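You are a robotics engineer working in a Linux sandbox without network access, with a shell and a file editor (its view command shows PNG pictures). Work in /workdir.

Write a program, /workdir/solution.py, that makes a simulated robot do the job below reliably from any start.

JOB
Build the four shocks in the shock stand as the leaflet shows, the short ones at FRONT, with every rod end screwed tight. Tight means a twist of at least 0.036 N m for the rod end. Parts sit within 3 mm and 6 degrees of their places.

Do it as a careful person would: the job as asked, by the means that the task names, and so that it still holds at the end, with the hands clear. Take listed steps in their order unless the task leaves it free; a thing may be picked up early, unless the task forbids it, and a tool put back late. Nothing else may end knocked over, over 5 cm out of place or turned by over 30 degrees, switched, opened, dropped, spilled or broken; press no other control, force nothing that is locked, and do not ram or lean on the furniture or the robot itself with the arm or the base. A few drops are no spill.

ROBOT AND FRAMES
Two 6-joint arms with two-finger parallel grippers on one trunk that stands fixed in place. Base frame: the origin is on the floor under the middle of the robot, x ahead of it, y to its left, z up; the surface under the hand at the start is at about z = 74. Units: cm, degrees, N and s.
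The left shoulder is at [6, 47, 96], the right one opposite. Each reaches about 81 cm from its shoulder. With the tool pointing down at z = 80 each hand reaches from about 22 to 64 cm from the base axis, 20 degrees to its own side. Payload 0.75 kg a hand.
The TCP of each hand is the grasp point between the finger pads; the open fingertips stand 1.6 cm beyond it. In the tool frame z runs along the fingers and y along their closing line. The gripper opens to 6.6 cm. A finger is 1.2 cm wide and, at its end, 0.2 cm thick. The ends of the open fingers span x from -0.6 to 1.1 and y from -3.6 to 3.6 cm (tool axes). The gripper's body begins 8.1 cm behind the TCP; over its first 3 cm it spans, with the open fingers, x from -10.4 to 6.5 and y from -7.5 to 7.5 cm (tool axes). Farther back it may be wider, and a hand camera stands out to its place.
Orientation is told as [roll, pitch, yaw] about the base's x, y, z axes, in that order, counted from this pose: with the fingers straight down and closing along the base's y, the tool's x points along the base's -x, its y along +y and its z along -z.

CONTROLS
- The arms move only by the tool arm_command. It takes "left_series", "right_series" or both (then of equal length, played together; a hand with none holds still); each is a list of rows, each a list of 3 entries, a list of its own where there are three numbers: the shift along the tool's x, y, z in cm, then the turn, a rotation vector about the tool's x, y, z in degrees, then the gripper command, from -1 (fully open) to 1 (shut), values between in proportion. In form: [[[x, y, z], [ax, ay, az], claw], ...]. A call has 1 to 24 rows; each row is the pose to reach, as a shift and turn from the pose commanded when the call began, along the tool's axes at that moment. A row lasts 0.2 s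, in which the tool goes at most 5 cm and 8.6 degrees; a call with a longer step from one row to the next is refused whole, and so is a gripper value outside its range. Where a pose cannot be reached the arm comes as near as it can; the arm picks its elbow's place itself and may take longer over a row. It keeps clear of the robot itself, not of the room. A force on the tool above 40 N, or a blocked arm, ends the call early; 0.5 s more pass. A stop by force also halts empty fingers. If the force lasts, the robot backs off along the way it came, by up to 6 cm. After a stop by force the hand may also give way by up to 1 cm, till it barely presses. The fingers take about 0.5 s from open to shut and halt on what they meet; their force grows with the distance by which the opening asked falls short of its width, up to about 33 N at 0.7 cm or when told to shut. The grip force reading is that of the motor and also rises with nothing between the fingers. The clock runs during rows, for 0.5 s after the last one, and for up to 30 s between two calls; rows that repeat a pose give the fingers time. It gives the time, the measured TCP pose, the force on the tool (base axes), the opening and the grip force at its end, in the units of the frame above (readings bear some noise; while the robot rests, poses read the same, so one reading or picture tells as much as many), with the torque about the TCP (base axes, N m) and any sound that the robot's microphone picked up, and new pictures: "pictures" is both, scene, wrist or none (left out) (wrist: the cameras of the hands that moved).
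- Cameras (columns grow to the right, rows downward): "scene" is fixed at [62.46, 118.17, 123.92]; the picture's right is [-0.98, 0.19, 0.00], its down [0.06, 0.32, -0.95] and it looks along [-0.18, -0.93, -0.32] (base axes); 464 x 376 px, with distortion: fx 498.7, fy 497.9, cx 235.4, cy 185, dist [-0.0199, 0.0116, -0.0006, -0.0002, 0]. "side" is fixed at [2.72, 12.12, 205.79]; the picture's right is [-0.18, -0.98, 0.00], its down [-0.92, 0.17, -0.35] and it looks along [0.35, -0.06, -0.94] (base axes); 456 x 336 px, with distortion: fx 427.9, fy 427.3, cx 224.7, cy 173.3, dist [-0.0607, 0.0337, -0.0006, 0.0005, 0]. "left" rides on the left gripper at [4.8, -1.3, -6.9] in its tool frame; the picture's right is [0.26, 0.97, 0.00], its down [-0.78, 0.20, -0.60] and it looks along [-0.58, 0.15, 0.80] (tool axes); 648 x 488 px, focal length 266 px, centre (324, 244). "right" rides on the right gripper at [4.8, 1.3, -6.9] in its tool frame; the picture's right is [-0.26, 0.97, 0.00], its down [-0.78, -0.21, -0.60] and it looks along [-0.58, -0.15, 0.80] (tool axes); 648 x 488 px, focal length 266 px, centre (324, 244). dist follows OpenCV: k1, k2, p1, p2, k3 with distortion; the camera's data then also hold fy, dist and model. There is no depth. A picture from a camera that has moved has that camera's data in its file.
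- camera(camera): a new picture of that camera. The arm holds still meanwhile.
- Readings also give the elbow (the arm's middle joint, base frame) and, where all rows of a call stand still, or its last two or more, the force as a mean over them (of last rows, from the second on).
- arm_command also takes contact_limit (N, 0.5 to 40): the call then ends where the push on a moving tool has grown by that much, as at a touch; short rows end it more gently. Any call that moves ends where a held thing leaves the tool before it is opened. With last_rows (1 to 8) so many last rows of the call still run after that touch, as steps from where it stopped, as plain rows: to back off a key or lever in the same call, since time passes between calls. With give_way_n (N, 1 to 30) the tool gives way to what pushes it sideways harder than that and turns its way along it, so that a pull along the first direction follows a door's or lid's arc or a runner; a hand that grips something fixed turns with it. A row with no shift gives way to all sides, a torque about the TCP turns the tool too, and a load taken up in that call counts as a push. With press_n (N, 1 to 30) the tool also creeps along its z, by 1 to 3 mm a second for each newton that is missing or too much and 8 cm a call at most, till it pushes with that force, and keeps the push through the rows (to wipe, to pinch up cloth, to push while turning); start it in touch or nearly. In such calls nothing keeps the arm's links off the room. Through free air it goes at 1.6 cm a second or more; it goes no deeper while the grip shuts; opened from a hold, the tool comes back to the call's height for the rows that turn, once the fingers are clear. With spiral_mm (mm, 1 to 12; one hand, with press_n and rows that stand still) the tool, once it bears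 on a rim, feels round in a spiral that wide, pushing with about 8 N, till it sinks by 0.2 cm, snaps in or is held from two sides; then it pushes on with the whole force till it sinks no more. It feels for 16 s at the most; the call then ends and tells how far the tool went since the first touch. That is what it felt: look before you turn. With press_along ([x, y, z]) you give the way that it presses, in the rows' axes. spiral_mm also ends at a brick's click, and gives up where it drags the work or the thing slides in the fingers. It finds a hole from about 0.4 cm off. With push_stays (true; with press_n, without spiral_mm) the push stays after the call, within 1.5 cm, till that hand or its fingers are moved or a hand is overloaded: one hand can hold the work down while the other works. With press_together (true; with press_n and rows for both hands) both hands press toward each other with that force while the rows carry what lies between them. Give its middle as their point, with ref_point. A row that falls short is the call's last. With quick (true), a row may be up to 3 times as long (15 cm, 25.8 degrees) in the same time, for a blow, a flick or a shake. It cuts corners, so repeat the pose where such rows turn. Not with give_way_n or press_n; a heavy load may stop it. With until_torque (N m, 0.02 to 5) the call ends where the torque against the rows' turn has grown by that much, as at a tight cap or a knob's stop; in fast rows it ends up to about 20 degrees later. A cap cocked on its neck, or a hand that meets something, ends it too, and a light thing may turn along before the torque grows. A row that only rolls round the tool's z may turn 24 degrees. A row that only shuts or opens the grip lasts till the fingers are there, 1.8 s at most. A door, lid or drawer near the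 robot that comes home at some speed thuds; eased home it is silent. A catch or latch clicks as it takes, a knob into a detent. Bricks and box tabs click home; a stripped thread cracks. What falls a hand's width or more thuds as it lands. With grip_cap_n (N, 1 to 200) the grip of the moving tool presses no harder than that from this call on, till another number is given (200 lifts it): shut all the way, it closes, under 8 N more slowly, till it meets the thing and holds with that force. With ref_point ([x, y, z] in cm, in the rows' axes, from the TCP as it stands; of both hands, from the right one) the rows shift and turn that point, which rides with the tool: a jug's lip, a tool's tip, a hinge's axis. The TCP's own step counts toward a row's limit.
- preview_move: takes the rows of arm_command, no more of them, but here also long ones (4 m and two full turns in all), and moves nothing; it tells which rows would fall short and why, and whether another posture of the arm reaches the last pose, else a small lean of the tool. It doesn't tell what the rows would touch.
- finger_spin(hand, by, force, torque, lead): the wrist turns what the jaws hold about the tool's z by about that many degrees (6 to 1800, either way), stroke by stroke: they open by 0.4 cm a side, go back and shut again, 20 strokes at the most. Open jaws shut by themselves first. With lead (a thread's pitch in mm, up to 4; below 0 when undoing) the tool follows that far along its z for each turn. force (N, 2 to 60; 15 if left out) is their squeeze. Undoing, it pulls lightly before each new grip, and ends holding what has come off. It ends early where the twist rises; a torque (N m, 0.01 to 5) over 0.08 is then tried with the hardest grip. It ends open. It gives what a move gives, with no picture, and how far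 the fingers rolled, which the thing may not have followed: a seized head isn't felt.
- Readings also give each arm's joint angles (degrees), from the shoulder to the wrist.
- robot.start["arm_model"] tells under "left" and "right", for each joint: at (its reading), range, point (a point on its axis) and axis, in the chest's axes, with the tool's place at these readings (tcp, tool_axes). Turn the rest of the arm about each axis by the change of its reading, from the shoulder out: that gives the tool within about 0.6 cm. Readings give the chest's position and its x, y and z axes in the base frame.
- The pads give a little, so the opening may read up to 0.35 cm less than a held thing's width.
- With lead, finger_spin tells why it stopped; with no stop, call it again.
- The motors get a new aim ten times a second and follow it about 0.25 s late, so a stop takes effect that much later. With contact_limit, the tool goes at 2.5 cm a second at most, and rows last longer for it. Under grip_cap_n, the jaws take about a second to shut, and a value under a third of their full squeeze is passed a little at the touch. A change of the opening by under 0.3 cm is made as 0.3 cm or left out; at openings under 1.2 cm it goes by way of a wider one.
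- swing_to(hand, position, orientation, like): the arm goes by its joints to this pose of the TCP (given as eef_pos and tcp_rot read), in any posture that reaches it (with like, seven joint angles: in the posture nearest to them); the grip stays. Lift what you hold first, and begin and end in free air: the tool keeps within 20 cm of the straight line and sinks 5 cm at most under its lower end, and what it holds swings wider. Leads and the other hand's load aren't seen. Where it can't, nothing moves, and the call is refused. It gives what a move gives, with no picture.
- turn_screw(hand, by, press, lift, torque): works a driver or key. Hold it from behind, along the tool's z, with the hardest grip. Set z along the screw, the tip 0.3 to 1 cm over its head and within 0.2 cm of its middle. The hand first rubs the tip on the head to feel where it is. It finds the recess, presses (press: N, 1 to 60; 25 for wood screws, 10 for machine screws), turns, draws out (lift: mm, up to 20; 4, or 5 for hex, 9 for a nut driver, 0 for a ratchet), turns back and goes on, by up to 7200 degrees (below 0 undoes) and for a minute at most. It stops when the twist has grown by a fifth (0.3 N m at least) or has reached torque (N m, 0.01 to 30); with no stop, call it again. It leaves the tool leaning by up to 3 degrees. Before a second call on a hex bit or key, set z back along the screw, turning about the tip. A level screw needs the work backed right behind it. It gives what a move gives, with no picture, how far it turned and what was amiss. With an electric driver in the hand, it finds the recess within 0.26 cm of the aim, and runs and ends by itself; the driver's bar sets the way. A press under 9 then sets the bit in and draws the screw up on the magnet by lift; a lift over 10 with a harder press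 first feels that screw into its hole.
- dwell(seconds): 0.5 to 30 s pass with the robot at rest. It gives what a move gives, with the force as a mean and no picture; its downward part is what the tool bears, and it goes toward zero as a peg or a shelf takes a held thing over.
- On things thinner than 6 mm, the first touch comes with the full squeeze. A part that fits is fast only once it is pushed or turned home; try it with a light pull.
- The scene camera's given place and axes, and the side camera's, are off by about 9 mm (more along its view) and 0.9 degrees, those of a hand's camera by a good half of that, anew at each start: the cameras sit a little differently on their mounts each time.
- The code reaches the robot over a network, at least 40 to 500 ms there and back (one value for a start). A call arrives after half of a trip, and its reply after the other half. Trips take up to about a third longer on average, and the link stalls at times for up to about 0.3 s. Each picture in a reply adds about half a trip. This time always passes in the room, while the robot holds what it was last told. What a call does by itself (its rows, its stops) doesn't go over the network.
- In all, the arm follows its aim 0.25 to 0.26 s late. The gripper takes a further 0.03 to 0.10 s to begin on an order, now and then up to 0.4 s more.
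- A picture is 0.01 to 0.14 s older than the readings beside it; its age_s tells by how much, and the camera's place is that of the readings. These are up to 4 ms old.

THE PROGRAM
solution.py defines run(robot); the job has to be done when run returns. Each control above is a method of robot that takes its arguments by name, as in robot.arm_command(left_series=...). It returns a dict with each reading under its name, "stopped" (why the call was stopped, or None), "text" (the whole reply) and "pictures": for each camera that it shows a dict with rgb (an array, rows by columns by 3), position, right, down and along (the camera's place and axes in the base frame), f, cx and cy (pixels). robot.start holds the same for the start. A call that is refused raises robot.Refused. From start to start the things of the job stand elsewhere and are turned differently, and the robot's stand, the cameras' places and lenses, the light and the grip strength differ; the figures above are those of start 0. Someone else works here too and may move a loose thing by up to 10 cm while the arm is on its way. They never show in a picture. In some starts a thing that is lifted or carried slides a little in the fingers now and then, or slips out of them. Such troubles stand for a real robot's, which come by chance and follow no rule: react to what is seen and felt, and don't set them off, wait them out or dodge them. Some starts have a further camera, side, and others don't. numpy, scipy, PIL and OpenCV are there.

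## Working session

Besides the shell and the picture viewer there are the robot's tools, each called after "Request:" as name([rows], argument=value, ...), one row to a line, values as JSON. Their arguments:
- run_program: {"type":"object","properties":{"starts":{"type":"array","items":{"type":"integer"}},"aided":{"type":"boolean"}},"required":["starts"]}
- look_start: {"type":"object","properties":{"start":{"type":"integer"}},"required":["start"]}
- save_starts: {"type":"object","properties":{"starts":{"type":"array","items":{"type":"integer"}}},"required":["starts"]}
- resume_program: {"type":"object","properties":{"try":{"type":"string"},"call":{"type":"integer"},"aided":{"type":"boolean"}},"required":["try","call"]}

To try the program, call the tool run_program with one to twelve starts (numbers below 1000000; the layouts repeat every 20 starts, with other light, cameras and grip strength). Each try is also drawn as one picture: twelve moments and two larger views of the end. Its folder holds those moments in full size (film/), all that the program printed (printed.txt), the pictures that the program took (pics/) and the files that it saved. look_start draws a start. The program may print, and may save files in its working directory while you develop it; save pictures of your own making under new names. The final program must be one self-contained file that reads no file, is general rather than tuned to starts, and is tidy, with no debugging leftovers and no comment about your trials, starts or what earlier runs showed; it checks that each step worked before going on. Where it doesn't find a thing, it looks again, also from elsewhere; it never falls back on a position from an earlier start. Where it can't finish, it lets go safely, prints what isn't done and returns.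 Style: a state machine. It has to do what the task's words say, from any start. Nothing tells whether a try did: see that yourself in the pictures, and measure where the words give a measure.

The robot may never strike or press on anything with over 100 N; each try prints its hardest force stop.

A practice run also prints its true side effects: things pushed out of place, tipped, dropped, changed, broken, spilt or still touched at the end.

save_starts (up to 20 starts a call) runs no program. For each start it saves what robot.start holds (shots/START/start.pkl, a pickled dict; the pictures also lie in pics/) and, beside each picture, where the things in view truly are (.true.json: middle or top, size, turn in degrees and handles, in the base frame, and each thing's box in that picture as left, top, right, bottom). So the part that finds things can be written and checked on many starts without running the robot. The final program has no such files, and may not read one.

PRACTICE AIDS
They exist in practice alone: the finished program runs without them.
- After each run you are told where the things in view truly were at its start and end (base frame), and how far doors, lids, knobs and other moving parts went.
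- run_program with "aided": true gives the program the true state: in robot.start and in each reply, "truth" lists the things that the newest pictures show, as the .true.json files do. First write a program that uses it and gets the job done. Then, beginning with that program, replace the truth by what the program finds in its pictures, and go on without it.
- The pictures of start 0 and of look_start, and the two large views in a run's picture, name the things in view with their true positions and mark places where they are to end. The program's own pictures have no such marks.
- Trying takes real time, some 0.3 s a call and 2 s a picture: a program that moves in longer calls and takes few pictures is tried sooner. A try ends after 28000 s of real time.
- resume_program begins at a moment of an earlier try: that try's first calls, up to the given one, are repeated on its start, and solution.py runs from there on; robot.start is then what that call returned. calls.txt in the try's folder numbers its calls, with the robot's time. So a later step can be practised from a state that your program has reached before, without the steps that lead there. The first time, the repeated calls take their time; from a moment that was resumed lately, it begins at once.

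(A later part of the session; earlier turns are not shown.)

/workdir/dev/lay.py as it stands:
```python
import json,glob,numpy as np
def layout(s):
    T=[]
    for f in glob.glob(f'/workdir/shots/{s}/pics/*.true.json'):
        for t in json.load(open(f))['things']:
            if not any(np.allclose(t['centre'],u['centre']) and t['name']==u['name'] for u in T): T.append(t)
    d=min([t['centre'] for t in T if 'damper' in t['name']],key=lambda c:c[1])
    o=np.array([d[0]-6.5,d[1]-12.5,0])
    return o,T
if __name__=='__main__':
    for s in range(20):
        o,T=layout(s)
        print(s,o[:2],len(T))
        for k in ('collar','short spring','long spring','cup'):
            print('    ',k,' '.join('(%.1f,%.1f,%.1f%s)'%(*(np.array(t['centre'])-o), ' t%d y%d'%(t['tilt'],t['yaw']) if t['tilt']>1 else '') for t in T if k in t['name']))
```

```bash
cd /workdir && cat src/20_hand.py src/30_view.py
```

```text
# ---------------------------------------------------------------------------------------------------------------------
# Moving a hand
# ---------------------------------------------------------------------------------------------------------------------

FULL_OPENING = 6.6
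# A finger's cross sections in the tool's frame: z, from x, to x, thickness outward from the pad.
FINGER = [(1.55, -0.3, 0.9, 0.2), (-4.0, -2.1, 2.7, 2.4), (-5.0, -2.1, 3.5, 2.9), (-8.0, -2.1, 2.7, 2.9)]
PAD = along_lines(np.array([[FINGER[k][side], 0, FINGER[k][0]] for k, side in ((1, 1), (0, 1), (0, 2), (1, 2))]), 0.03)
# The finger rail, the body, the camera's bracket and housing, and the wrist.
GRIPPER = [box((-1.7, -7.5, -10.5), (2.7, 7.5, -7.7)), box((-3.9, -2.6, -17.0), (2.7, 2.6, -8.1)),
           box((-10.6, -2.3, -14.0), (-3.9, 2.3, -8.5)), box((-4.0, -4.0, -26.0), (4.0, 4.0, -17.0))]
FOREARM = Solids([prism(0.0, 32.0, 4.5)])
PARKED = np.array([0.0, -5.0, 100.0, 0.0, 85.0, 0.0])
# Sag and friction of the joints: a constant, and a share for each cm that the hand sinks as the joint turns a degree.
HAND_WEIGHT_AT = np.array([-1.0, 0.0, -10.0])
SAG = np.array([[0, -0.21, 0.19, 0, 0, 0], [0, 1.58, 0.61, 4.5, 2.07, 0]])
DRAG = np.array([[0.26, -0.07, 0.38, 0.14, 0.14, 0.32], [0, 0.92, 0, 0, 0, 0]])


def claw_for(opening):
    return float(np.clip(1 - 2 * opening / FULL_OPENING, -1, 1))


class Gripper:
    """The room that a gripper takes up, in the tool's frame."""

    def __init__(self, lens):
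        self.body = Solids(GRIPPER + [box([2.7, lens[1] - 1.2, -10.0], [6.75, lens[1] + 1.4, -6.9])])
        sections = [np.array([[a, 0, z], [b, 0, z], [b, w, z], [a, w, z]]) for z, a, b, w in FINGER]
        edges = np.vstack([along_lines(np.array(sections)[:, k], 0.7) for k in range(4)])
        self.sides = [(way, Solids([np.vstack(sections[:2]) * [1, way, 1], np.vstack(sections[1:]) * [1, way, 1]]),
                       edges * [1, way, 1]) for way in (-1, 1)]

    def fingers(self, opening):
        return sum((solids.placed(Pose([0, way * opening / 2, 0], np.eye(3))) for way, solids, _ in self.sides), Solids())

    @lru_cache(64)
    def solids(self, opening):
        return self.body + self.fingers(opening)

    @lru_cache(64)
    def points(self, opening):
        """Points along the edges."""
        body = [along_lines(corners[[0, 1, 3, 2, 0, 4, 5, 1, 5, 7, 3, 7, 6, 2, 6, 4]], 1.5) for corners in self.body.corners]
        fingers = [edges + [0, way * opening / 2, 0] for way, _, edges in self.sides]
        return np.unique(np.vstack(body + fingers).round(3), axis=0)


class Hand:
    """One arm, driven through joint angles so that the friction of each joint can be allowed for."""

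    def __init__(self, robot, side):
        start = robot.start
        self.robot, self.side = robot, side
        self.linkage = Linkage(start["arm_model"][side], start["chest position"])
        self.take_reading(start)
        self.aim, self.aim_known = self.linkage.forward(self.q), False
        self.calibration = Calibration(self.linkage, self.aim.inverse() @ given_camera(start["pictures"][side]))
        self.gripper = Gripper(self.calibration.mount.p)
        self.claw = self.claw_sent = -1.0
        self.load = self.held = None
        self.gain = np.ones(3, np.float32)
        self.parked, self.mishaps = False, []

    def take_reading(self, reply):
        coarse = np.array(reply[self.side + "_joint angles"])[JOINTS]
        self.q = self.linkage.refined(coarse, read_pose(reply, self.side), np.array([4.0] * 3 + [1.0] * 3))
        self.opening = reply[self.side + "_opening"]
        self.reply = reply

    def pose(self):
        return self.calibration.tool(self.q)

    def solids(self):
        """The gripper, the forearm and the load, in the bench frame."""
        pose, elbow = self.pose(), self.calibration.elbow(self.q)
        forearm = Pose(elbow, turn_onto(UP, pose.out_of(-self.linkage.tool * UP) - elbow))
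        solids = self.gripper.solids(round(self.opening, 1)).placed(pose) + FOREARM.placed(forearm)
        return solids + self.load.kind.solids.placed(pose @ self.held) if self.load else solids

    def looking(self, target, R, distance, row=115):
        """The pose with the given axes from which the camera has a target in that row, ahead of the fingers."""
        lens = self.calibration.lens()
        return Pose(target - R @ lens.out_of(unit([0.0, (row - 244) / 266, 1.0]) * distance), R)

    def azimuth(self, point):
        return bearing(point - self.calibration.shoulder())

    def slack(self, pose):
        """Degrees by which the joints stay inside their comfortable ranges at a pose; negative if they do not."""
        q = self.calibration.joints(pose)
        if q is None:
            return -90.0
        limits = self.linkage.limits
        inside = np.minimum(q - limits[:, 0], limits[:, 1] - q) - [4, 2.5, 4, 4, 4, 4]
        return min(inside.min(), (q[2] - self.linkage.crank - 26) / 2, q[4] - 14, 110 - abs(q[3]),
                   3 * (self.calibration.elbow(q)[1] - WALL_Y - 4))

    def joints(self, pose):
        q = self.calibration.joints(pose)
        if q is None:
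            raise Trouble("a pose is out of the %s arm's reach" % self.side)
        return q

    def sag_and_drag(self, q):
        """How far the arm's weight pulls each joint off its aim, and how far friction holds it back."""
        heights = np.array([self.linkage.forward(q + d).out_of(HAND_WEIGHT_AT)[2] for d in np.eye(7, 6)])
        lever = heights[6] - heights[:6]
        return SAG[0] + SAG[1] * lever, DRAG[0] + DRAG[1] * np.abs(lever)

    def send(self, rows, **options):
        """One call with rows of a commanded pose and a gripper command. Returns why it stopped, if it did."""
        back = self.aim.inverse()
        series = [[(back @ pose).p.tolist(), turn_of(back.R @ pose.R).tolist(), claw] for pose, claw in rows]
        self.take_reading(self.robot.arm_command(**{self.side + "_series": series}, **options))
        (self.aim, self.claw_sent), self.parked = rows[-1], False
        stopped = self.reply["stopped"] or ("it is out of reach" if "hand out of reach" in self.reply["text"] else None)
        if stopped:
            self.aim, self.aim_known = self.linkage.forward(self.q - self.sag_and_drag(self.q)[0]), False
        return stopped

    def command(self, aims, claws, **options):
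        """Work the fingers, then go through motor angles, with rows put in between where a step is too long."""
        rows, last = [(self.aim, self.claw)] * (self.claw != self.claw_sent), self.aim
        pace = 3 if options.get("quick") else 1
        for q, claw in zip(aims, claws):
            goal = self.linkage.forward(q)
            rows += [(pose, claw) for pose in last.line_to(goal, 4.8 * pace, 8.4 * pace)]
            last = goal
        calls = (self.send(rows[k:k + 24], **options) for k in range(0, len(rows), 24))
        return next((stopped for stopped in calls if stopped), None)

    def regain_aim(self):
        """Command the present pose absolutely, where the commanded pose is in doubt. Only in free air."""
        if self.aim_known:
            return
        q = self.q - self.sag_and_drag(self.q)[0]
        pose = self.linkage.forward(q)
        R = pose.R @ TOOL_DOWN
        angles = [bearing([R[2, 2], R[2, 1]]), -np.degrees(np.arcsin(R[2, 0])), bearing(R[:2, 0])]
        try:
            reply = self.robot.swing_to(hand=self.side, position=pose.p.tolist(),
                                        orientation=[float(a) for a in angles], like=np.insert(q, 2, 0.0).tolist())
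        except self.robot.Refused:
            return
        self.take_reading(reply)
        self.aim, self.aim_known = pose, not reply["stopped"]

    def follow_joints(self, path, openings=(), **options):
        """Go through motor angles, leading each joint by its sag and friction. Openings, if given, go with them."""
        aims, last, way = [], self.q, np.zeros(6)
        for q in path:
            sag, drag = self.sag_and_drag(q)
            way = np.clip(way + (q - last) / 0.06, -1, 1)
            aims.append(q - sag + way * drag)
            last = q
        aims += [aims[-1], last - sag]
        stopped = self.command(aims, [claw_for(opening) for opening in openings] + [self.claw] * len(aims), **options)
        if stopped and "until_torque" not in options:
            self.mishaps.append(self.calibration.tool(last))
            raise Trouble("the %s arm stopped: %s" % (self.side, stopped))
        if np.abs(self.q - last).max() > 2.0:
            self.aim_known = False
        return stopped

    def follow(self, poses, **options):
        return self.follow_joints([self.joints(pose) for pose in poses], **options)

    def straight(self, goal, step=1.5, **options):
        return self.follow(self.pose().line_to(goal, step), **options)

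    def joint_path(self, start, goal):
        """Joint angles from start to goal, slow at both ends."""
        d = self.linkage.forward(goal).minus(self.linkage.forward(start))
        rows = max(np.abs((goal - start) / [4, 4, 6, 7, 7, 8]).max(), norm(d[:3]) / 4.0, norm(d[3:]) / 7.5)
        t = np.linspace(0, 1, int(np.ceil(rows * 1.2)) + 2)[1:]
        return [start + (goal - start) * (0.6 * k + 0.4 * k * k * (3 - 2 * k)) for k in t]

    def creep(self, goal, point, rows=1, **options):
        """Bring a point of the tool to where it is at the goal pose. Waist and elbow are the coarsest joints
        sideways, so they stay put where a small tilt of the tool makes up for them."""
        def at(q):
            pose = self.calibration.tool(q)
            return Pose(pose.out_of(point), pose.R)

        here, fine, weight = at(self.q), np.eye(6)[[1, 3, 4, 5]], np.array([50.0] * 3 + [1.0] * 3)
        J = np.array([at(self.q + 0.01 * d).minus(here) for d in fine]).T / 0.01
        wanted = Pose(goal.out_of(point), goal.R).minus(here)
        step = np.linalg.lstsq(J * weight[:, None], wanted * weight, rcond=None)[0]
        q = self.q + step @ fine if norm((J @ step - wanted)[3:]) < 1.5 else self.joints(goal)
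        self.follow_joints(list(np.linspace(self.q, q, rows + 1)[1:]), **options)

    def settle(self, goal, point, sideways=0.06, upright=0.15, tries=5):
        """Creep until the readings put a point of the tool where it is at the goal pose."""
        for _ in range(tries):
            here = self.pose()
            miss = goal.out_of(point) - here.out_of(point)
            if norm(miss[:2]) < sideways and abs(miss[2]) < upright and norm(goal.minus(here)[3:]) < 2.0:
                return
            self.creep(goal, point)

    def want_opening(self, opening):
        self.claw = claw_for(opening)

    def set_opening(self, opening):
        self.want_opening(opening)
        self.send([(self.aim, self.claw)])


# ---------------------------------------------------------------------------------------------------------------------
# Pictures, and the camera's pose from the edges of the board and the stand
# ---------------------------------------------------------------------------------------------------------------------

WOOD = np.array([170.0, 144.0, 106.0], np.float32)
# Colour weights whose sum drops from the inside to the outside of an edge: board, plate, block, socket ring.
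EDGE_COLOURS = np.array([[1, 0, -1], [-1, 0, 1], [-1, 1, 0], [0, 0.7, 0.5]], np.float32)
EDGE_SCATTER = np.array([0.8, 0.8, 0.7, 1.0])
# Each body of the stand hides the edges of a lower kind than its rank.
STAND_RANK = np.array([1, 2, 4, 3, 3, 3, 3])


def bench_edges(eye, cover):
    """Points on the bench's outlines that are seen from the eye, with tangent, outward direction and kind."""
    found = []
    for kind, (ends, step) in enumerate(((BOARD, 1.0), (PLATE, 0.4), (BLOCK, 0.4))):
        for a in range(3):
            b, c = (a + 1) % 3, (a + 2) % 3
            for i, j in ((0, 0), (0, 1), (1, 0), (1, 1)):
                on_outline = ((eye[b] > ends[i, b]) == bool(i)) != ((eye[c] > ends[j, c]) == bool(j))
                striped = ends is PLATE and (a, i, j) == (1, 0, 0)
                if on_outline and not striped:
                    n = max(1, int((ends[1, a] - ends[0, a]) / step))
                    e = np.zeros((n, 10))
                    e[:, a] = ends[0, a] + (np.arange(n) + 0.5) / n * (ends[1, a] - ends[0, a])
                    e[:, [b, c, 3 + a, 6 + b, 6 + c, 9]] = ends[i, b], ends[j, c], 1, 2 * i - 1, 2 * j - 1, kind
                    found.append(e)
    out = lathe([(0.0, 1.0)])
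    for y in SOCKET_Y:
        for radius, way in ((RING_IN, -1), (RING_OUT, 1)):
            found.append(np.c_[out * radius + [0, y, RING_Z], np.cross(UP, out), out * way, np.full(len(out), 3)])
    e = np.vstack(found)
    P, kind = e[:, :3], e[:, 9].astype(int)
    seen = ~((STAND.hide(P, eye, 0.12) & (kind < STAND_RANK[:, None])).any(0) | cover.hide(P, eye, 0.2).any(0))
    return P[seen], e[seen, 3:6], e[seen, 6:9], kind[seen]


class View:
    """One picture of a hand's camera, with the camera's pose in the bench frame."""

    def __init__(self, hand, picture, other=Solids()):
        calibration = hand.calibration
        self.hand = hand
        self.rgb, self.gain = picture["rgb"], hand.gain
        self.size = np.array(self.rgb.shape[1::-1])
        self.f, self.centre = picture["f"], np.array([picture["cx"], picture["cy"]]) - 0.5
        read = given_camera(picture) @ calibration.mount.inverse()
        self.q = hand.linkage.refined(hand.q, read, np.array([50.0] * 3 + [100.0] * 3))
        self.camera = calibration.camera(self.q)
        grow = 0.1 + min(0.3, 2 * np.sqrt(calibration.cov[:3, :3].trace() / 3))
        self.fingers = self.mask_of(hand.gripper.fingers(hand.opening), grow, calibration.lens())
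        self.fingers |= self.mask_of(other, 0.15)
        self.located = False

    def project(self, points, camera=None):
        X = (camera or self.camera).into(points)
        return X[..., :2] / np.maximum(X[..., 2:], 0.3) * self.f + self.centre

    def depth(self, points):
        return self.camera.into(points)[..., 2]

    def at_height(self, pixels, z):
        d = (np.asarray(pixels, float) - self.centre) / self.f
        d = np.concatenate([d, np.ones(d.shape[:-1] + (1,))], -1) @ self.camera.R.T
        return self.camera.p + d * ((z - self.camera.p[2]) / np.minimum(d[..., 2:], -1e-3))

    def shows(self, points, camera=None):
        """Which points lie in the picture and beside the fingers."""
        pixels = self.project(points, camera)
        ok = ((pixels > 4) & (pixels < self.size - 5)).all(1) & ((camera or self.camera).into(points)[:, 2] > 2)
        cell = np.rint(pixels[ok]).astype(int)
        ok[ok] = ~self.fingers[cell[:, 1], cell[:, 0]]
        return ok

    def mask_of(self, solids, grow, camera=None):
        mask, margin = np.zeros(self.rgb.shape[:2], np.uint8), np.vstack([np.eye(3), -np.eye(3)]) * grow
        for corners in solids.corners:
            if ((camera or self.camera).into(corners)[:, 2] > 1).any():
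                pixels = self.project((corners[:, None] + margin).reshape(-1, 3), camera)
                cv2.fillConvexPoly(mask, cv2.convexHull(np.clip(pixels * 8, -1e5, 1e5).astype(np.int32)), 1, shift=3)
        return mask > 0

    def sample(self, pixels):
        grid = np.asarray(pixels, np.float32)
        return self.gain * cv2.remap(self.rgb, grid[..., 0], grid[..., 1], cv2.INTER_LINEAR,
                                     borderMode=cv2.BORDER_REPLICATE)

    def profiles(self, pixels, normals, reach, aside):
        """Colours in half-pixel steps along each normal, on parallel lines that lie aside by the given pixels."""
        line = pixels[:, None] + np.arange(-reach - 3, reach + 3.01, 0.5)[:, None] * normals[:, None]
        return np.array([self.sample(line + d * normals[:, None, ::-1] * [-1, 1]) for d in aside])

    def pull(self, points, normals, camera):
        """How far each point's image moves along its normal for a shift of the point in the bench frame."""
        X = camera.into(points)
        return np.c_[normals, -(normals * X[:, :2]).sum(1) / X[:, 2]] * self.f / X[:, 2:] @ camera.R.T

    def _match_bench(self, camera, edges, reach):
        P, along, out, kind = edges
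        uv = self.project(P, camera)
        normal = (self.project(P + 0.01 * along, camera) - uv)[:, ::-1] * [-1, 1]
        length = norm(normal, axis=1)
        normal *= (np.sign((normal * (self.project(P + 0.01 * out, camera) - uv)).sum(1)) / (length + 1e-12))[:, None]
        ok = (length > 0.015) & self.shows(P, camera) & ((kind < 3) | (reach <= 4))
        P, uv, normal, kind = P[ok], uv[ok], normal[ok], kind[ok]
        if len(P) < 12:
            return None
        profile = self.profiles(uv, normal, reach, (-1, 0, 1)).mean(0)
        level = (profile * EDGE_COLOURS[kind][:, None]).sum(2)
        offset, ok = strongest_edges(profile, (level[:, :-4] - level[:, 4:]) / 7.0, reach)
        return (P[ok], (uv + offset[:, None] * normal)[ok], normal[ok], kind[ok], len(P)) if ok.sum() >= 12 else None

    def _track(self, camera, edges, reaches, expected, stiffness):
        for reach in reaches:
            match = self._match_bench(camera, edges, reach)
            if match is None:
                return None
            P, uv, normal, kind, sought = match
            for width in reach / np.array([2.0, 3.0, 4.0, 4.0]):
                r = ((self.project(P, camera) - uv) * normal).sum(1)
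                pull = self.pull(P, normal, camera)
                J = np.c_[-pull, np.radians(np.cross(pull, P - camera.p))]
                w = 1 / (1 + (r / width) ** 2) ** 2 / np.maximum(EDGE_SCATTER[kind], width) ** 2
                H, g = (J.T * w) @ J, (J.T * w) @ r
                step = -np.linalg.solve(H + stiffness, g + stiffness @ camera.minus(expected))
                camera, g = camera.nudged(step), g + H @ step
        good = int((np.abs(r) < 0.7).sum())
        return good, good / sought, camera, H, g

    def locate(self, cover):
        """Fix the camera's pose on the bench and teach the calibration. Returns whether the bench was made out."""
        calibration = self.hand.calibration
        expected, doubt, first = calibration.camera(self.q), calibration.camera_doubt(self.q), not calibration.fixes
        blur = self.f * (np.sqrt(doubt[:3, :3].trace()) / 25 + np.radians(np.sqrt(doubt[3:, 3:].trace())))
        reaches = [r for r in (20, 12, 6) if r < 4 * blur] + [3, 2]
        starts, scale = [expected], np.array([0.04] * 3 + [0.017] * 3)
        if blur > 4:
            size, way = np.linalg.eigh(doubt * np.outer(scale, scale))
            starts += [expected.nudged(s * way[:, k] * np.sqrt(size[k]) / scale) for k in (3, 4, 5) for s in (-1.2, 1.2)]
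        stand = self.rough_stand() if first else None
        if stand and abs(stand[1]) < 20:
            starts.append(Pose(np.r_[stand[0], 0], rot_z(stand[1])).inverse() @ expected)
        edges = bench_edges(expected.p, cover)

        def best_of(cameras):
            tracks = (self._track(start, edges, reaches, expected, np.linalg.inv(doubt)) for start in cameras)
            return max((track for track in tracks if track), key=lambda track: track[0], default=[0] * 5)

        good, share, camera, H, g = best_of(starts)
        if first and good:
            # The row of sockets looks much the same when it is shifted by one socket.
            good, share, camera, H, g = best_of(camera.shifted([0, way * SOCKET_PITCH, 0]) for way in (0, 1, -1))
        self.quality = good, share
        least, least_share = (200, 0.62) if first else (100, 0.55) if blur > 4 else (25, 0.35)
        if good >= least and share >= least_share:
            self.camera, self.located = camera, True
            calibration.learn(self.q, camera.nudged(-np.linalg.solve(H + np.diag([4.0] * 3 + [1.0] * 3), g)), H)
            self._balance(cover)
        return self.located

    def _balance(self, cover):
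        """Scale the colours so that the board has its usual ones."""
        P = np.array([[x, y, BOARD[1, 2]] for x in np.arange(-15, 9.5) for y in np.arange(-31, 31.5)])
        P = P[self.shows(P) & ~(STAND + cover).hide(P, self.camera.p, 0.6).any(0)]
        if len(P) > 60:
            colours = self.sample(self.project(P)[None])[0] / self.gain
            level = colours.sum(1, keepdims=True) + 1
            gain = WOOD / np.median(colours / level, 0) / np.percentile(level, 60)
            self.gain = self.hand.gain = gain.astype(np.float32)

    def rough_stand(self):
        """Middle and yaw of the teal block in this view's present frame, or None unless all of it shows."""
        r, g, b = np.moveaxis(cv2.GaussianBlur(self.rgb.astype(np.float32), (0, 0), 1.0), 2, 0)
        wood = (r > 1.2 * b) & (r > 1.05 * g) & (r < 1.5 * g) & (r > 60)
        teal = cv2.morphologyEx(((g > 1.45 * r + 4) & (b > 1.3 * r)).astype(np.uint8), cv2.MORPH_CLOSE, np.ones((3, 3)))
        count, labels, stats, _ = cv2.connectedComponentsWithStats(teal)
        for k in 1 + np.argsort(-stats[1:count, cv2.CC_STAT_AREA])[:6]:
            blob = (labels == k).astype(np.uint8)
            around = cv2.dilate(blob, np.ones((41, 41))) > blob
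            pixels = np.argwhere(blob)[:, ::-1]
            if len(pixels) < 300 or wood[around].mean() < 0.25:
                continue
            middle, sides, angle = cv2.minAreaRect(self.at_height(pixels, BLOCK[1, 2])[:, :2].astype(np.float32))
            if 16.5 < max(sides) < 24 and 3 < min(sides) < 7.5:
                return np.array(middle), wrap(angle + (90 if sides[0] > sides[1] else 0), 180)
        return None


def strongest_edges(profile, strength, reach):
    """In each colour profile, the offset of the strongest edge near its middle, and whether there is one.

    The strength is that of the change over two pixels; 1 is the least that counts."""
    s, n = np.arange(-reach - 2, reach + 2.01, 0.5), np.arange(len(profile))
    best = np.where(np.abs(s) <= reach, strength * (1 - 0.5 * (s / (reach + 1)) ** 2), -1e9).argmax(1)
    near = profile[n[:, None], best[:, None] + np.arange(-2, 7)]
    jump = near[:, :1] - near[:, -1:]
    share = ((near - near[:, -1:]) * jump).sum(2) / ((jump ** 2).sum(2) + 1e-6)
    offset = s[best] - 1.75 + 0.5 * share[:, 1:-1].sum(1)
    return offset, (strength[n, best] > 1) & (np.abs(s[best]) < reach) & (np.abs(offset - s[best]) < 1)
```

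```bash
cd /workdir && cat dev/fall_set.py dev/t_fall.py dev/off.py dev/drop.py dev/ed.py
```

```text
def fall_set():
    out=[]
    for d,n,vd,parts,leaf,true in pickle.load(open('/workdir/v/fall.pkl','rb')):
        v=View.__new__(View); v.__dict__.update(vd); v.camera=Pose(*vd['camera']); v.fingers=np.unpackbits(vd['fingers']).reshape(488,648)>0
        w=World(); w.leaflet=Solids(leaf); w.views=[v]
        for name,p,R,s in parts:
            q=Part([k for k in KINDS if k.name==name][0],Pose(p,R)); q.support=s; w.loose.append(q)
        T=[]
        for name,c,yaw,tilt in true:
            kind=SHORT_DAMPER if 'short' in name else LONG_DAMPER; T.append((kind,c,yaw,tilt))
        out.append((d,n,v,w,T))
    return out
def fall_cases():
    TR=pickle.load(open('/workdir/v/fall_true.pkl','rb')); out=[]
    for d,n,v,w,T in fall_set():
        parts=[]
        for kind,c,yaw,tilt in T:
            t=TR.get((d,kind.name,tuple(np.round(c,1)),tilt))
            p=Part(kind,Pose(*t[:2]),FALLEN) if t else Part(kind,Pose(c-kind.middle,np.eye(3)))
            P=p.pose.out_of([[0,0,z] for z in (1,3,5,7,9)])
            p.visible=bool(t) and t[2]>.4 and v.depth(p.middle())<36 and (v.shows(P)&~(w.cover()+w.leaflet).hide(P,v.camera.p,0).any(0)).sum()>=4
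            parts.append(p)
        out.append((d,n,v,w,parts))
    return out
exec(open('/workdir/dev/off.py').read()); exec(open('/workdir/dev/fall_set.py').read())
C=fall_cases(); ims=[]; st=[]
for d,n,v,w,parts in C:
    vis=[p for p in parts if p.visible]
    if not vis: continue
    cover=w.cover(); B=bars(v,v.fingers|v.mask_of(cover+w.leaflet,0.1))
    for p in vis:
        body=p.pose.out_of(4.2*UP); yaw=bearing(p.pose.R[:,2])
        near=[b for b in B if norm(v.at_height(b[0],body[2])-body)<2 and abs(wrap(b[1]-yaw,180))<13]
        G=[g for b in near for g in fallen_guesses(v,*b) if g.kind is p.kind]
        for g in G: g.fit([v],cover)
        best=max(G,key=lambda g:g.borne_out([v],cover),default=None)
        ok=best is not None and norm(best.middle()-p.middle())<.6 and between(best.pose.R[:,2],p.pose.R[:,2])<10
        q=Part(p.kind,p.pose,FALLEN); q.fit([v],cover); a=q.agreement(v,cover)
        st.append((p.kind is LONG_DAMPER,bool(near),bool(G),ok,ok and best.agreement(v,cover)[1]>.6,a[1]>.6))
        z=draw(v,q,cover,64,1.1); cv2.putText(z.im,'%s %d %s'%(d[-2:],n,''.join('01'[int(x)] for x in st[-1][1:5])),(3,135),0,.4,(255,255,0),1); 
        if not st[-1][4]: ims.append(z)
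st=np.array(st)
for g in (0,1): print('long' if g else 'short',(st[:,0]==g).sum(),st[st[:,0]==g,1:].mean(0))
sheet(ims[:80],10)
import sys,glob,pickle,time,os; sys.path.insert(0,'/workdir/dev')
from rd import readlog
exec(''.join(open(f).read() for f in sorted(glob.glob('/workdir/src/[0-9]*.py'))))
np.set_printoptions(precision=2,suppress=True,linewidth=200)
class Rb: pass
def start_of(s):
    rb=Rb(); rb.start=pickle.load(open(f'/workdir/shots/{s%20}/start.pkl','rb')); return rb
def loadviews(d):
    out=[]; f=open(d+'/views.pkl','rb')
    while True:
        try: out.append(pickle.load(f))
        except EOFError: return out
def img(d,n,side): return cv2.imread('%s/p/%04d_%s.png'%(d,n,side))[:,:,::-1].copy()
def proj(cam,P):
    X=cam.into(P); return X[...,:2]/np.maximum(X[...,2:],.3)*265.9+[323.5,243.5]
class Zoom:
    def __init__(s,im,box,k,gamma=.6):
        s.b,s.k=np.array(box),k
        z=cv2.resize(im[box[1]:box[3],box[0]:box[2]].astype(np.uint8),None,fx=k,fy=k,interpolation=cv2.INTER_CUBIC); s.im=np.ascontiguousarray((255*(z/255.)**gamma).astype(np.uint8))
    def xy(s,uv): return np.rint(np.clip(((np.asarray(uv)+.5-s.b[:2])*s.k-.5)*8,-1e6,1e6)).astype(np.int32)
    def dots(s,uv,c=(0,255,0),r=1):
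        for p in s.xy(uv).reshape(-1,2): cv2.circle(s.im,tuple(map(int,p)),int(r*8),c,-1,cv2.LINE_AA,3)
    def hull(s,uv,c=(0,255,0)): cv2.polylines(s.im,[cv2.convexHull(s.xy(uv))],True,c,1,cv2.LINE_AA,3)
    def line(s,uv,c=(0,255,0),closed=False): cv2.polylines(s.im,[s.xy(uv)],closed,c,1,cv2.LINE_AA,3)
    def text(s,t): cv2.putText(s.im,t,(3,12),0,.42,(255,255,0),1,cv2.LINE_AA)
def sheet(ims,cols,out='/workdir/v/m.png'):
    ims=[getattr(i,'im',i) for i in ims]; h=max(i.shape[0] for i in ims); w=max(i.shape[1] for i in ims)
    W=np.zeros((h*((len(ims)+cols-1)//cols),w*cols,3),np.uint8)
    for k,i in enumerate(ims): W[k//cols*h:k//cols*h+i.shape[0],k%cols*w:k%cols*w+i.shape[1]]=i
    cv2.imwrite(out,W[:,:,::-1])
exec(open('/workdir/dev/log.py').read())
from lay import layout
def ck(d,name=''):
    return restore(sorted(glob.glob(f'/workdir/runs/{d}/ck/*{name}*'))[-1])
def draw(view,part,cover,half=45,k=3,reach=2):
    c=view.project(part.middle()); c=np.clip(np.rint(c).astype(int),half,view.size-half)
    z=Zoom(np.clip(view.rgb*view.gain,0,255),(c[0]-half,c[1]-half,c[0]+half,c[1]+half),k,.8)
    local,n,pc=part.outline(view); z.dots(view.project(part.pose.out_of(local)),(255,0,255),.7)
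    local,uv,n,sought,seen=part._match(view,cover,reach)
    if len(uv): z.dots(uv,(0,255,0),.9)
    z.text('%.2f %.2f'%part.agreement(view,cover)); return z
def truth_part(s,name,i):
    o,T=layout(s%20); t=[t for t in T if name in t['name']][i]; kind=[k for k in KINDS if k.name in t['name']][0]
    R=rot_z(t['yaw']+(90 if t['tilt']>80 else 0))@rot_y(t['tilt']); return Part(kind,Pose(np.array(t['centre'])-o-R@kind.middle,R))

# injected drops: DROPS = list of (kind name part, fraction of the way), used one after the other
DROPS = list(globals().get('DROPS', []))
_fj0 = Hand.follow_joints
def _fjd(h, path, **k):
    if h.load and DROPS and DROPS[0][0] in h.load.kind.name and len(path) > 10 and not getattr(h.load, 'tested', 0):
        f = DROPS.pop(0)[1]
        _fj0(h, path[:max(1, int(f * len(path)))], **k)
        say('DROP', h.load.kind.name, 'at', (h.pose() @ h.held).p)
        h.set_opening(h.opening + 1.5); h.set_opening(0.0); raise Trouble('injected drop')
    return _fj0(h, path, **k)
Hand.follow_joints = _fjd
def _after_search(job, r):
    say('   loose', ['%s %s t%.0f y%.0f s%.1f' % (p.kind.name, p.middle(), p.tilt(), bearing(p.pose.R[:, 2]), p.support) for p in job.world.loose if p.tilt() > 5], 'TRUE', ['%s %s y%s t%s' % (t['name'], np.array(t['centre']) - ORIGIN, t['yaw'], t['tilt']) for t in BOT.truth or [] if t.get('tilt', 0) > 5])
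    checkpoint((job, ORIGIN), 'searched')
_wrap(Job, 'search', _after_search)
def sub(f,a,b,n=1):
    f=f if f.startswith('/') else '/workdir/'+([x for x in __import__('glob').glob('src/%s*'%f,root_dir='/workdir')] or [f])[0]
    s=open(f).read(); c=s.count(a); assert c>=1,(f,a); assert n==0 or c==1,(f,a,c); open(f,'w').write(s.replace(a,b))
```

```bash
cd /workdir && cat dev/job.py dev/log.py
```

```text
# ---- dev wrappers for the job ----
STOP_AFTER = globals().get('STOP_AFTER', 99); RESUME = globals().get('RESUME')
MOST_SETBACKS = globals().get('SETBACKS', 6)
def print(*a, **k):
    import builtins
    builtins.print(*a, **k) if k or not str(a[0]).startswith('Not done') else builtins.print(str(a[0])[:90])
def _wrap(cls, name, after):
    f = getattr(cls, name)
    def g(self, *a, **k):
        r = f(self, *a, **k); after(self, r, *a, **k); return r
    g.__name__ = name; setattr(cls, name, g)
def _fj(h, r, path, **k):
    t = h.calibration.tool(path[-1]); rp = h.reply
    say('   move', h.side[0], len(path), 'to', t.p, 'miss', h.pose().minus(t)[:3], 'dq', h.q - path[-1], 'F', rp[h.side + '_contact_force'], 'T', rp[h.side + '_torque'], 'op', h.opening, rp[h.side + '_finger_force'], rp.get('sound') or '')
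    pickle.dump((BOT.n, h.side, path, h.q), open('moves.pkl', 'ab'))
_wrap(Hand, 'follow_joints', _fj)
_wrap(Hand, 'set_opening', lambda h, r, o: say('   opening', h.side[0], o, '->', h.opening, h.reply[h.side + '_finger_force'], h.reply.get('sound') or ''))
_wrap(Hand, 'settle', lambda h, r, goal, point, **k: say('   settled', h.side[0], h.pose().out_of(point) - goal.out_of(point), h.pose().minus(goal)[3:]))
def _truth(job, near, r=3.5):
    T = BOT.truth or []; o = ORIGIN
    if o is None: return ''
    return ['%s %s y%s t%s' % (t['name'], np.array(t['centre']) - o, t.get('yaw'), t.get('tilt')) for t in T if norm((np.array(t['centre']) - o - near)[:2]) < r]
ORIGIN = None
VIEWS = []
def _look(job, v, hand):
    VIEWS.append(v); say('   look', hand.side[0], v.located, v.quality[0], '%.2f' % v.quality[1], v.camera.minus(hand.calibration.camera(v.q)))
_wrap(Job, 'look', _look)
def _ml(job, r, hand, views):
    p = Part(HELD_CUP if hand.load.kind is CUP else hand.load.kind, hand.pose() @ hand.held); nominal = job.route.grip.tool.inverse(); c = job.world.cover()
    say('   load', bool(r), 'mid', p.middle(), 'yaw %.0f tilt %.1f' % (bearing(p.pose.R[:, 0]), p.tilt()), 'slid', hand.held.p - nominal.p, 'agree', np.array([p.agreement(v, c) for v in views]).ravel(), _truth(job, p.middle(), 1.5))
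    checkpoint((p, views, c), 'load')
_wrap(Job, '_measure_load', _ml)
def _ex(w, r, part, view):
    say('   examine', r, part.kind.name, part.middle(), 'yaw %.0f tilt %.1f' % (bearing(part.pose.R[:, 0]), part.tilt()), np.array(part.agreement(view, w.cover(part))), _truth(None, part.middle(), 1.5))
    checkpoint((part, [view], w.cover(part)), 'examine')
_wrap(World, 'examine', _ex)
_wrap(Job, '_has_caught', lambda j, r, hand, seat, z: say('   CAUGHT', r, '%.2f' % (z - j.level), _truth(j, np.r_[seat.xy, 0], 1.5)))
_wrap(World, 'rise_on', lambda w, r, *a: say('   rise', r))
def _seen(w, r, seat, yaws, views):
    globals()['SEEN'] = r
_wrap(World, 'seen_on', _seen)
def _eye(w, r, seat, view):
    say('   eye', r and round(r % 180), 'sup %.2f' % SEEN.support, SEEN.pose.p - seat.at(seat.seated).p, 'hd %.1f' % heading_of(view.hand.pose()), [t for t in _truth(None, SEEN.middle(), 1.5) if 'damper' in t or 'rod' in t]); checkpoint((SEEN, [view], STAND), 'eye')
_wrap(World, 'eye_on', _eye)
_wrap(Job, 'setback', lambda j, r, reason: say('SETBACK', reason))
def _state(name):
    f = getattr(Job, name)
    def g(job):
        global ORIGIN
        say('==', name); t0 = time.process_time(); r0 = time.time()
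        if name in ('choose', 'run_down', 'tighten', 'insert', 'carry', 'pick', 'recover'): checkpoint((job, ORIGIN), name + '_')
        if name == 'choose' and (len(job.filled) >= STOP_AFTER) and not job.slack_rod_ends(): return job.finish
        r = f(job)
        if name == 'survey':
            for p in job.world.loose: say('   ', p.kind.name, p.middle(), 'tilt %.0f sup %.1f' % (p.tilt(), p.support))
            say('   leaflet', job.world.leaflet.corners[0][:2, :2].ravel())
        if name == 'choose' and r == job.approach:
            x = job.route; say('ROUTE', x.hand.side, x.part.kind.name, x.part.middle(), '->', x.seat.xy, x.seat.name, 'cost %.1f lean %.0f' % (x.cost, np.degrees(np.arctan2(-x.grip.tool.R[2, 0], -x.grip.tool.R[2, 2]))), 'cpu %.1f' % (time.process_time() - t0))
        if name == 'check':
            b = SEEN; say('CHECK', b.kind.name, b.pose.p - job.route.seat.at(job.route.seat.seated).p, 'tilt %.1f sup %.2f' % (b.tilt(), b.support), 'tries', job.tries, _truth(job, b.middle(), 1.5))
            checkpoint((b, VIEWS[-2:], job.world.cover(job.route.part)), 'check')
        if name == 'run_down': x = job.strokes; say('STROKES', x.hand.side, 'span %.0f step %.0f' % (x.first - x.last, x.step), 'real %.0f' % (time.time() - r0))
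        if name == 'centre':
            say('TIGHT', len(job.tight), SEEN.pose.p - job.strokes.seat.at(job.strokes.seat.seated).p, 'sup %.2f' % SEEN.support)
            if BOT.truth:
                BOT.camera(camera='scene'); say('   TRUE', ['%s y%s t%s' % (np.array(t['centre']) - ORIGIN, t['yaw'], t['tilt']) for t in BOT.truth if 'damper' in t['name']])
        return r
    g.__name__ = name; setattr(Job, name, g)
for _n in 'find_stand survey choose search approach pick carry insert release check put_aside lose run_down tighten centre recover finish'.split(): _state(_n)
def experiment(robot):
    global ORIGIN
    if RESUME:
        job, ORIGIN = restore(RESUME)
        for h in job.hands: h.__dict__.setdefault('mishaps', [])
        job.__dict__.setdefault('turns', dict.fromkeys(job.steps[-1], 0.0)); job.__dict__.setdefault('tighten_tries', dict.fromkeys(job.steps[-1], 0))
        job.setbacks = 0; new = leaflet_steps()
        for a, b in zip(sum(job.steps, []), sum(new, [])): a.__dict__.update(b.__dict__)
        exec(globals().get('PATCH', ''))
        job.run(getattr(job, os.path.basename(RESUME)[5:-5]))
        return
    d = [t['centre'] for t in BOT.truth or [] if 'damper' in t['name']]
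    if len(d) == 4: d = min(d, key=lambda c: c[1]); ORIGIN = np.array([d[0] - 6.5, d[1] - 12.5, 0])
    job = Job(robot); job.run(job.find_stand)
# ---- development harness ----
import pickle, traceback, time, sys, os, io
np.set_printoptions(precision=2, suppress=True, linewidth=220)
FILES = {}
class Proxy:
    def __init__(s, robot):
        s._r = robot; s.start = robot.start; s.Refused = robot.Refused; s.n = 0; s.truth = robot.start.get('truth'); s.keep = []
        s.f = open('log.pkl', 'wb'); s.txt = open('log.txt', 'w'); s.t = robot.start.get('t', 0); s._put('start', {}, robot.start)
    def _put(s, name, kw, rep):
        if isinstance(rep, dict):
            s.t = rep.get('t', s.t); s.truth = rep.get('truth') or s.truth
            for c, p in (rep.get('pictures') or {}).items():
                if c in ('left', 'right'):
                    os.makedirs('p', exist_ok=True); f = 'p/%04d_%s.png' % (s.n, c); cv2.imwrite(f, p['rgb'][:, :, ::-1], [cv2.IMWRITE_PNG_COMPRESSION, 1])
                    FILES[id(p['rgb'])] = f; s.keep.append(p['rgb'])
            rep = dict(rep); rep['pictures'] = {c: {k: v for k, v in p.items() if k != 'rgb'} for c, p in (rep.get('pictures') or {}).items()}
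        pickle.dump((s.n, name, kw, rep), s.f); s.f.flush()
    def __getattr__(s, name):
        f = getattr(s._r, name)
        def call(**kw):
            s.n += 1
            try: rep = f(**kw)
            except s.Refused as e:
                s._put(name, kw, str(e)); say('REFUSED', name, e); raise
            s._put(name, kw, rep)
            if rep.get('stopped'): say('stopped:', rep['stopped'])
            return rep
        return call
BOT = None
def say(*a):
    if BOT: print('[%d %.0f]' % (BOT.n, BOT.t), *a, file=BOT.txt, flush=True)
    else: print(*a)
class _P(pickle.Pickler):
    def persistent_id(s, o):
        if o is BOT: return 'robot'
        if isinstance(o, np.ndarray):
            if id(o) in FILES: return 'file:' + FILES[id(o)]
            if o.dtype == bool and o.shape == (488, 648): return ('mask', cv2.imencode('.png', o.astype(np.uint8))[1].tobytes())
        if type(o).__name__ == 'Kind': return 'kind:' + o.name
    def reducer_override(s, o):
        if isinstance(o, type) and globals().get(o.__name__) is o and o.__module__ == Proxy.__module__: return (eval, ('CLASS:' + o.__name__,))
        return NotImplemented
class _U(pickle.Unpickler):
    def persistent_load(s, i):
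        if i == 'robot': return BOT
        if i[0] == 'mask': return cv2.imdecode(np.frombuffer(i[1], np.uint8), 0) > 0
        if i.startswith('kind:'): return [k for k in KINDS + (HELD_CUP,) if k.name == i[5:]][0]
        f = os.path.join(s.folder, i[5:]); im = cv2.imread(f)[:, :, ::-1].copy(); FILES[id(im)] = f; KEEP.append(im); return im
    def find_class(s, m, n):
        if n == 'eval': return lambda t: globals()[t[6:]]
        return super().find_class(m, n)
KEEP = []
def checkpoint(obj, name):
    os.makedirs('ck', exist_ok=True)
    with open('ck/%04d_%s.pkl' % (BOT.n, name), 'wb') as f: _P(f).dump((BOT.n, obj))
def restore(path):
    u = _U(open(path, 'rb')); u.folder = os.path.dirname(os.path.dirname(os.path.abspath(path))); n, obj = u.load()
    if BOT: BOT.n = n
    return obj
def run(robot):
    global BOT
    BOT = Proxy(robot); t0 = time.time()
    try: experiment(BOT)
    except Exception:
        say(traceback.format_exc()); print(traceback.format_exc()[-600:])
    say('end; real %.0f s, cpu %.0f s' % (time.time() - t0, time.process_time()))
```

```bash
cd /workdir && time python3 dev/t_fall.py
```

```text
short 84 [0.8  0.6  0.27 0.17 0.58]
long 57 [0.72 0.72 0.53 0.42 0.95]
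real	0m23.197s
user	0m22.724s
sys	0m0.453s
```

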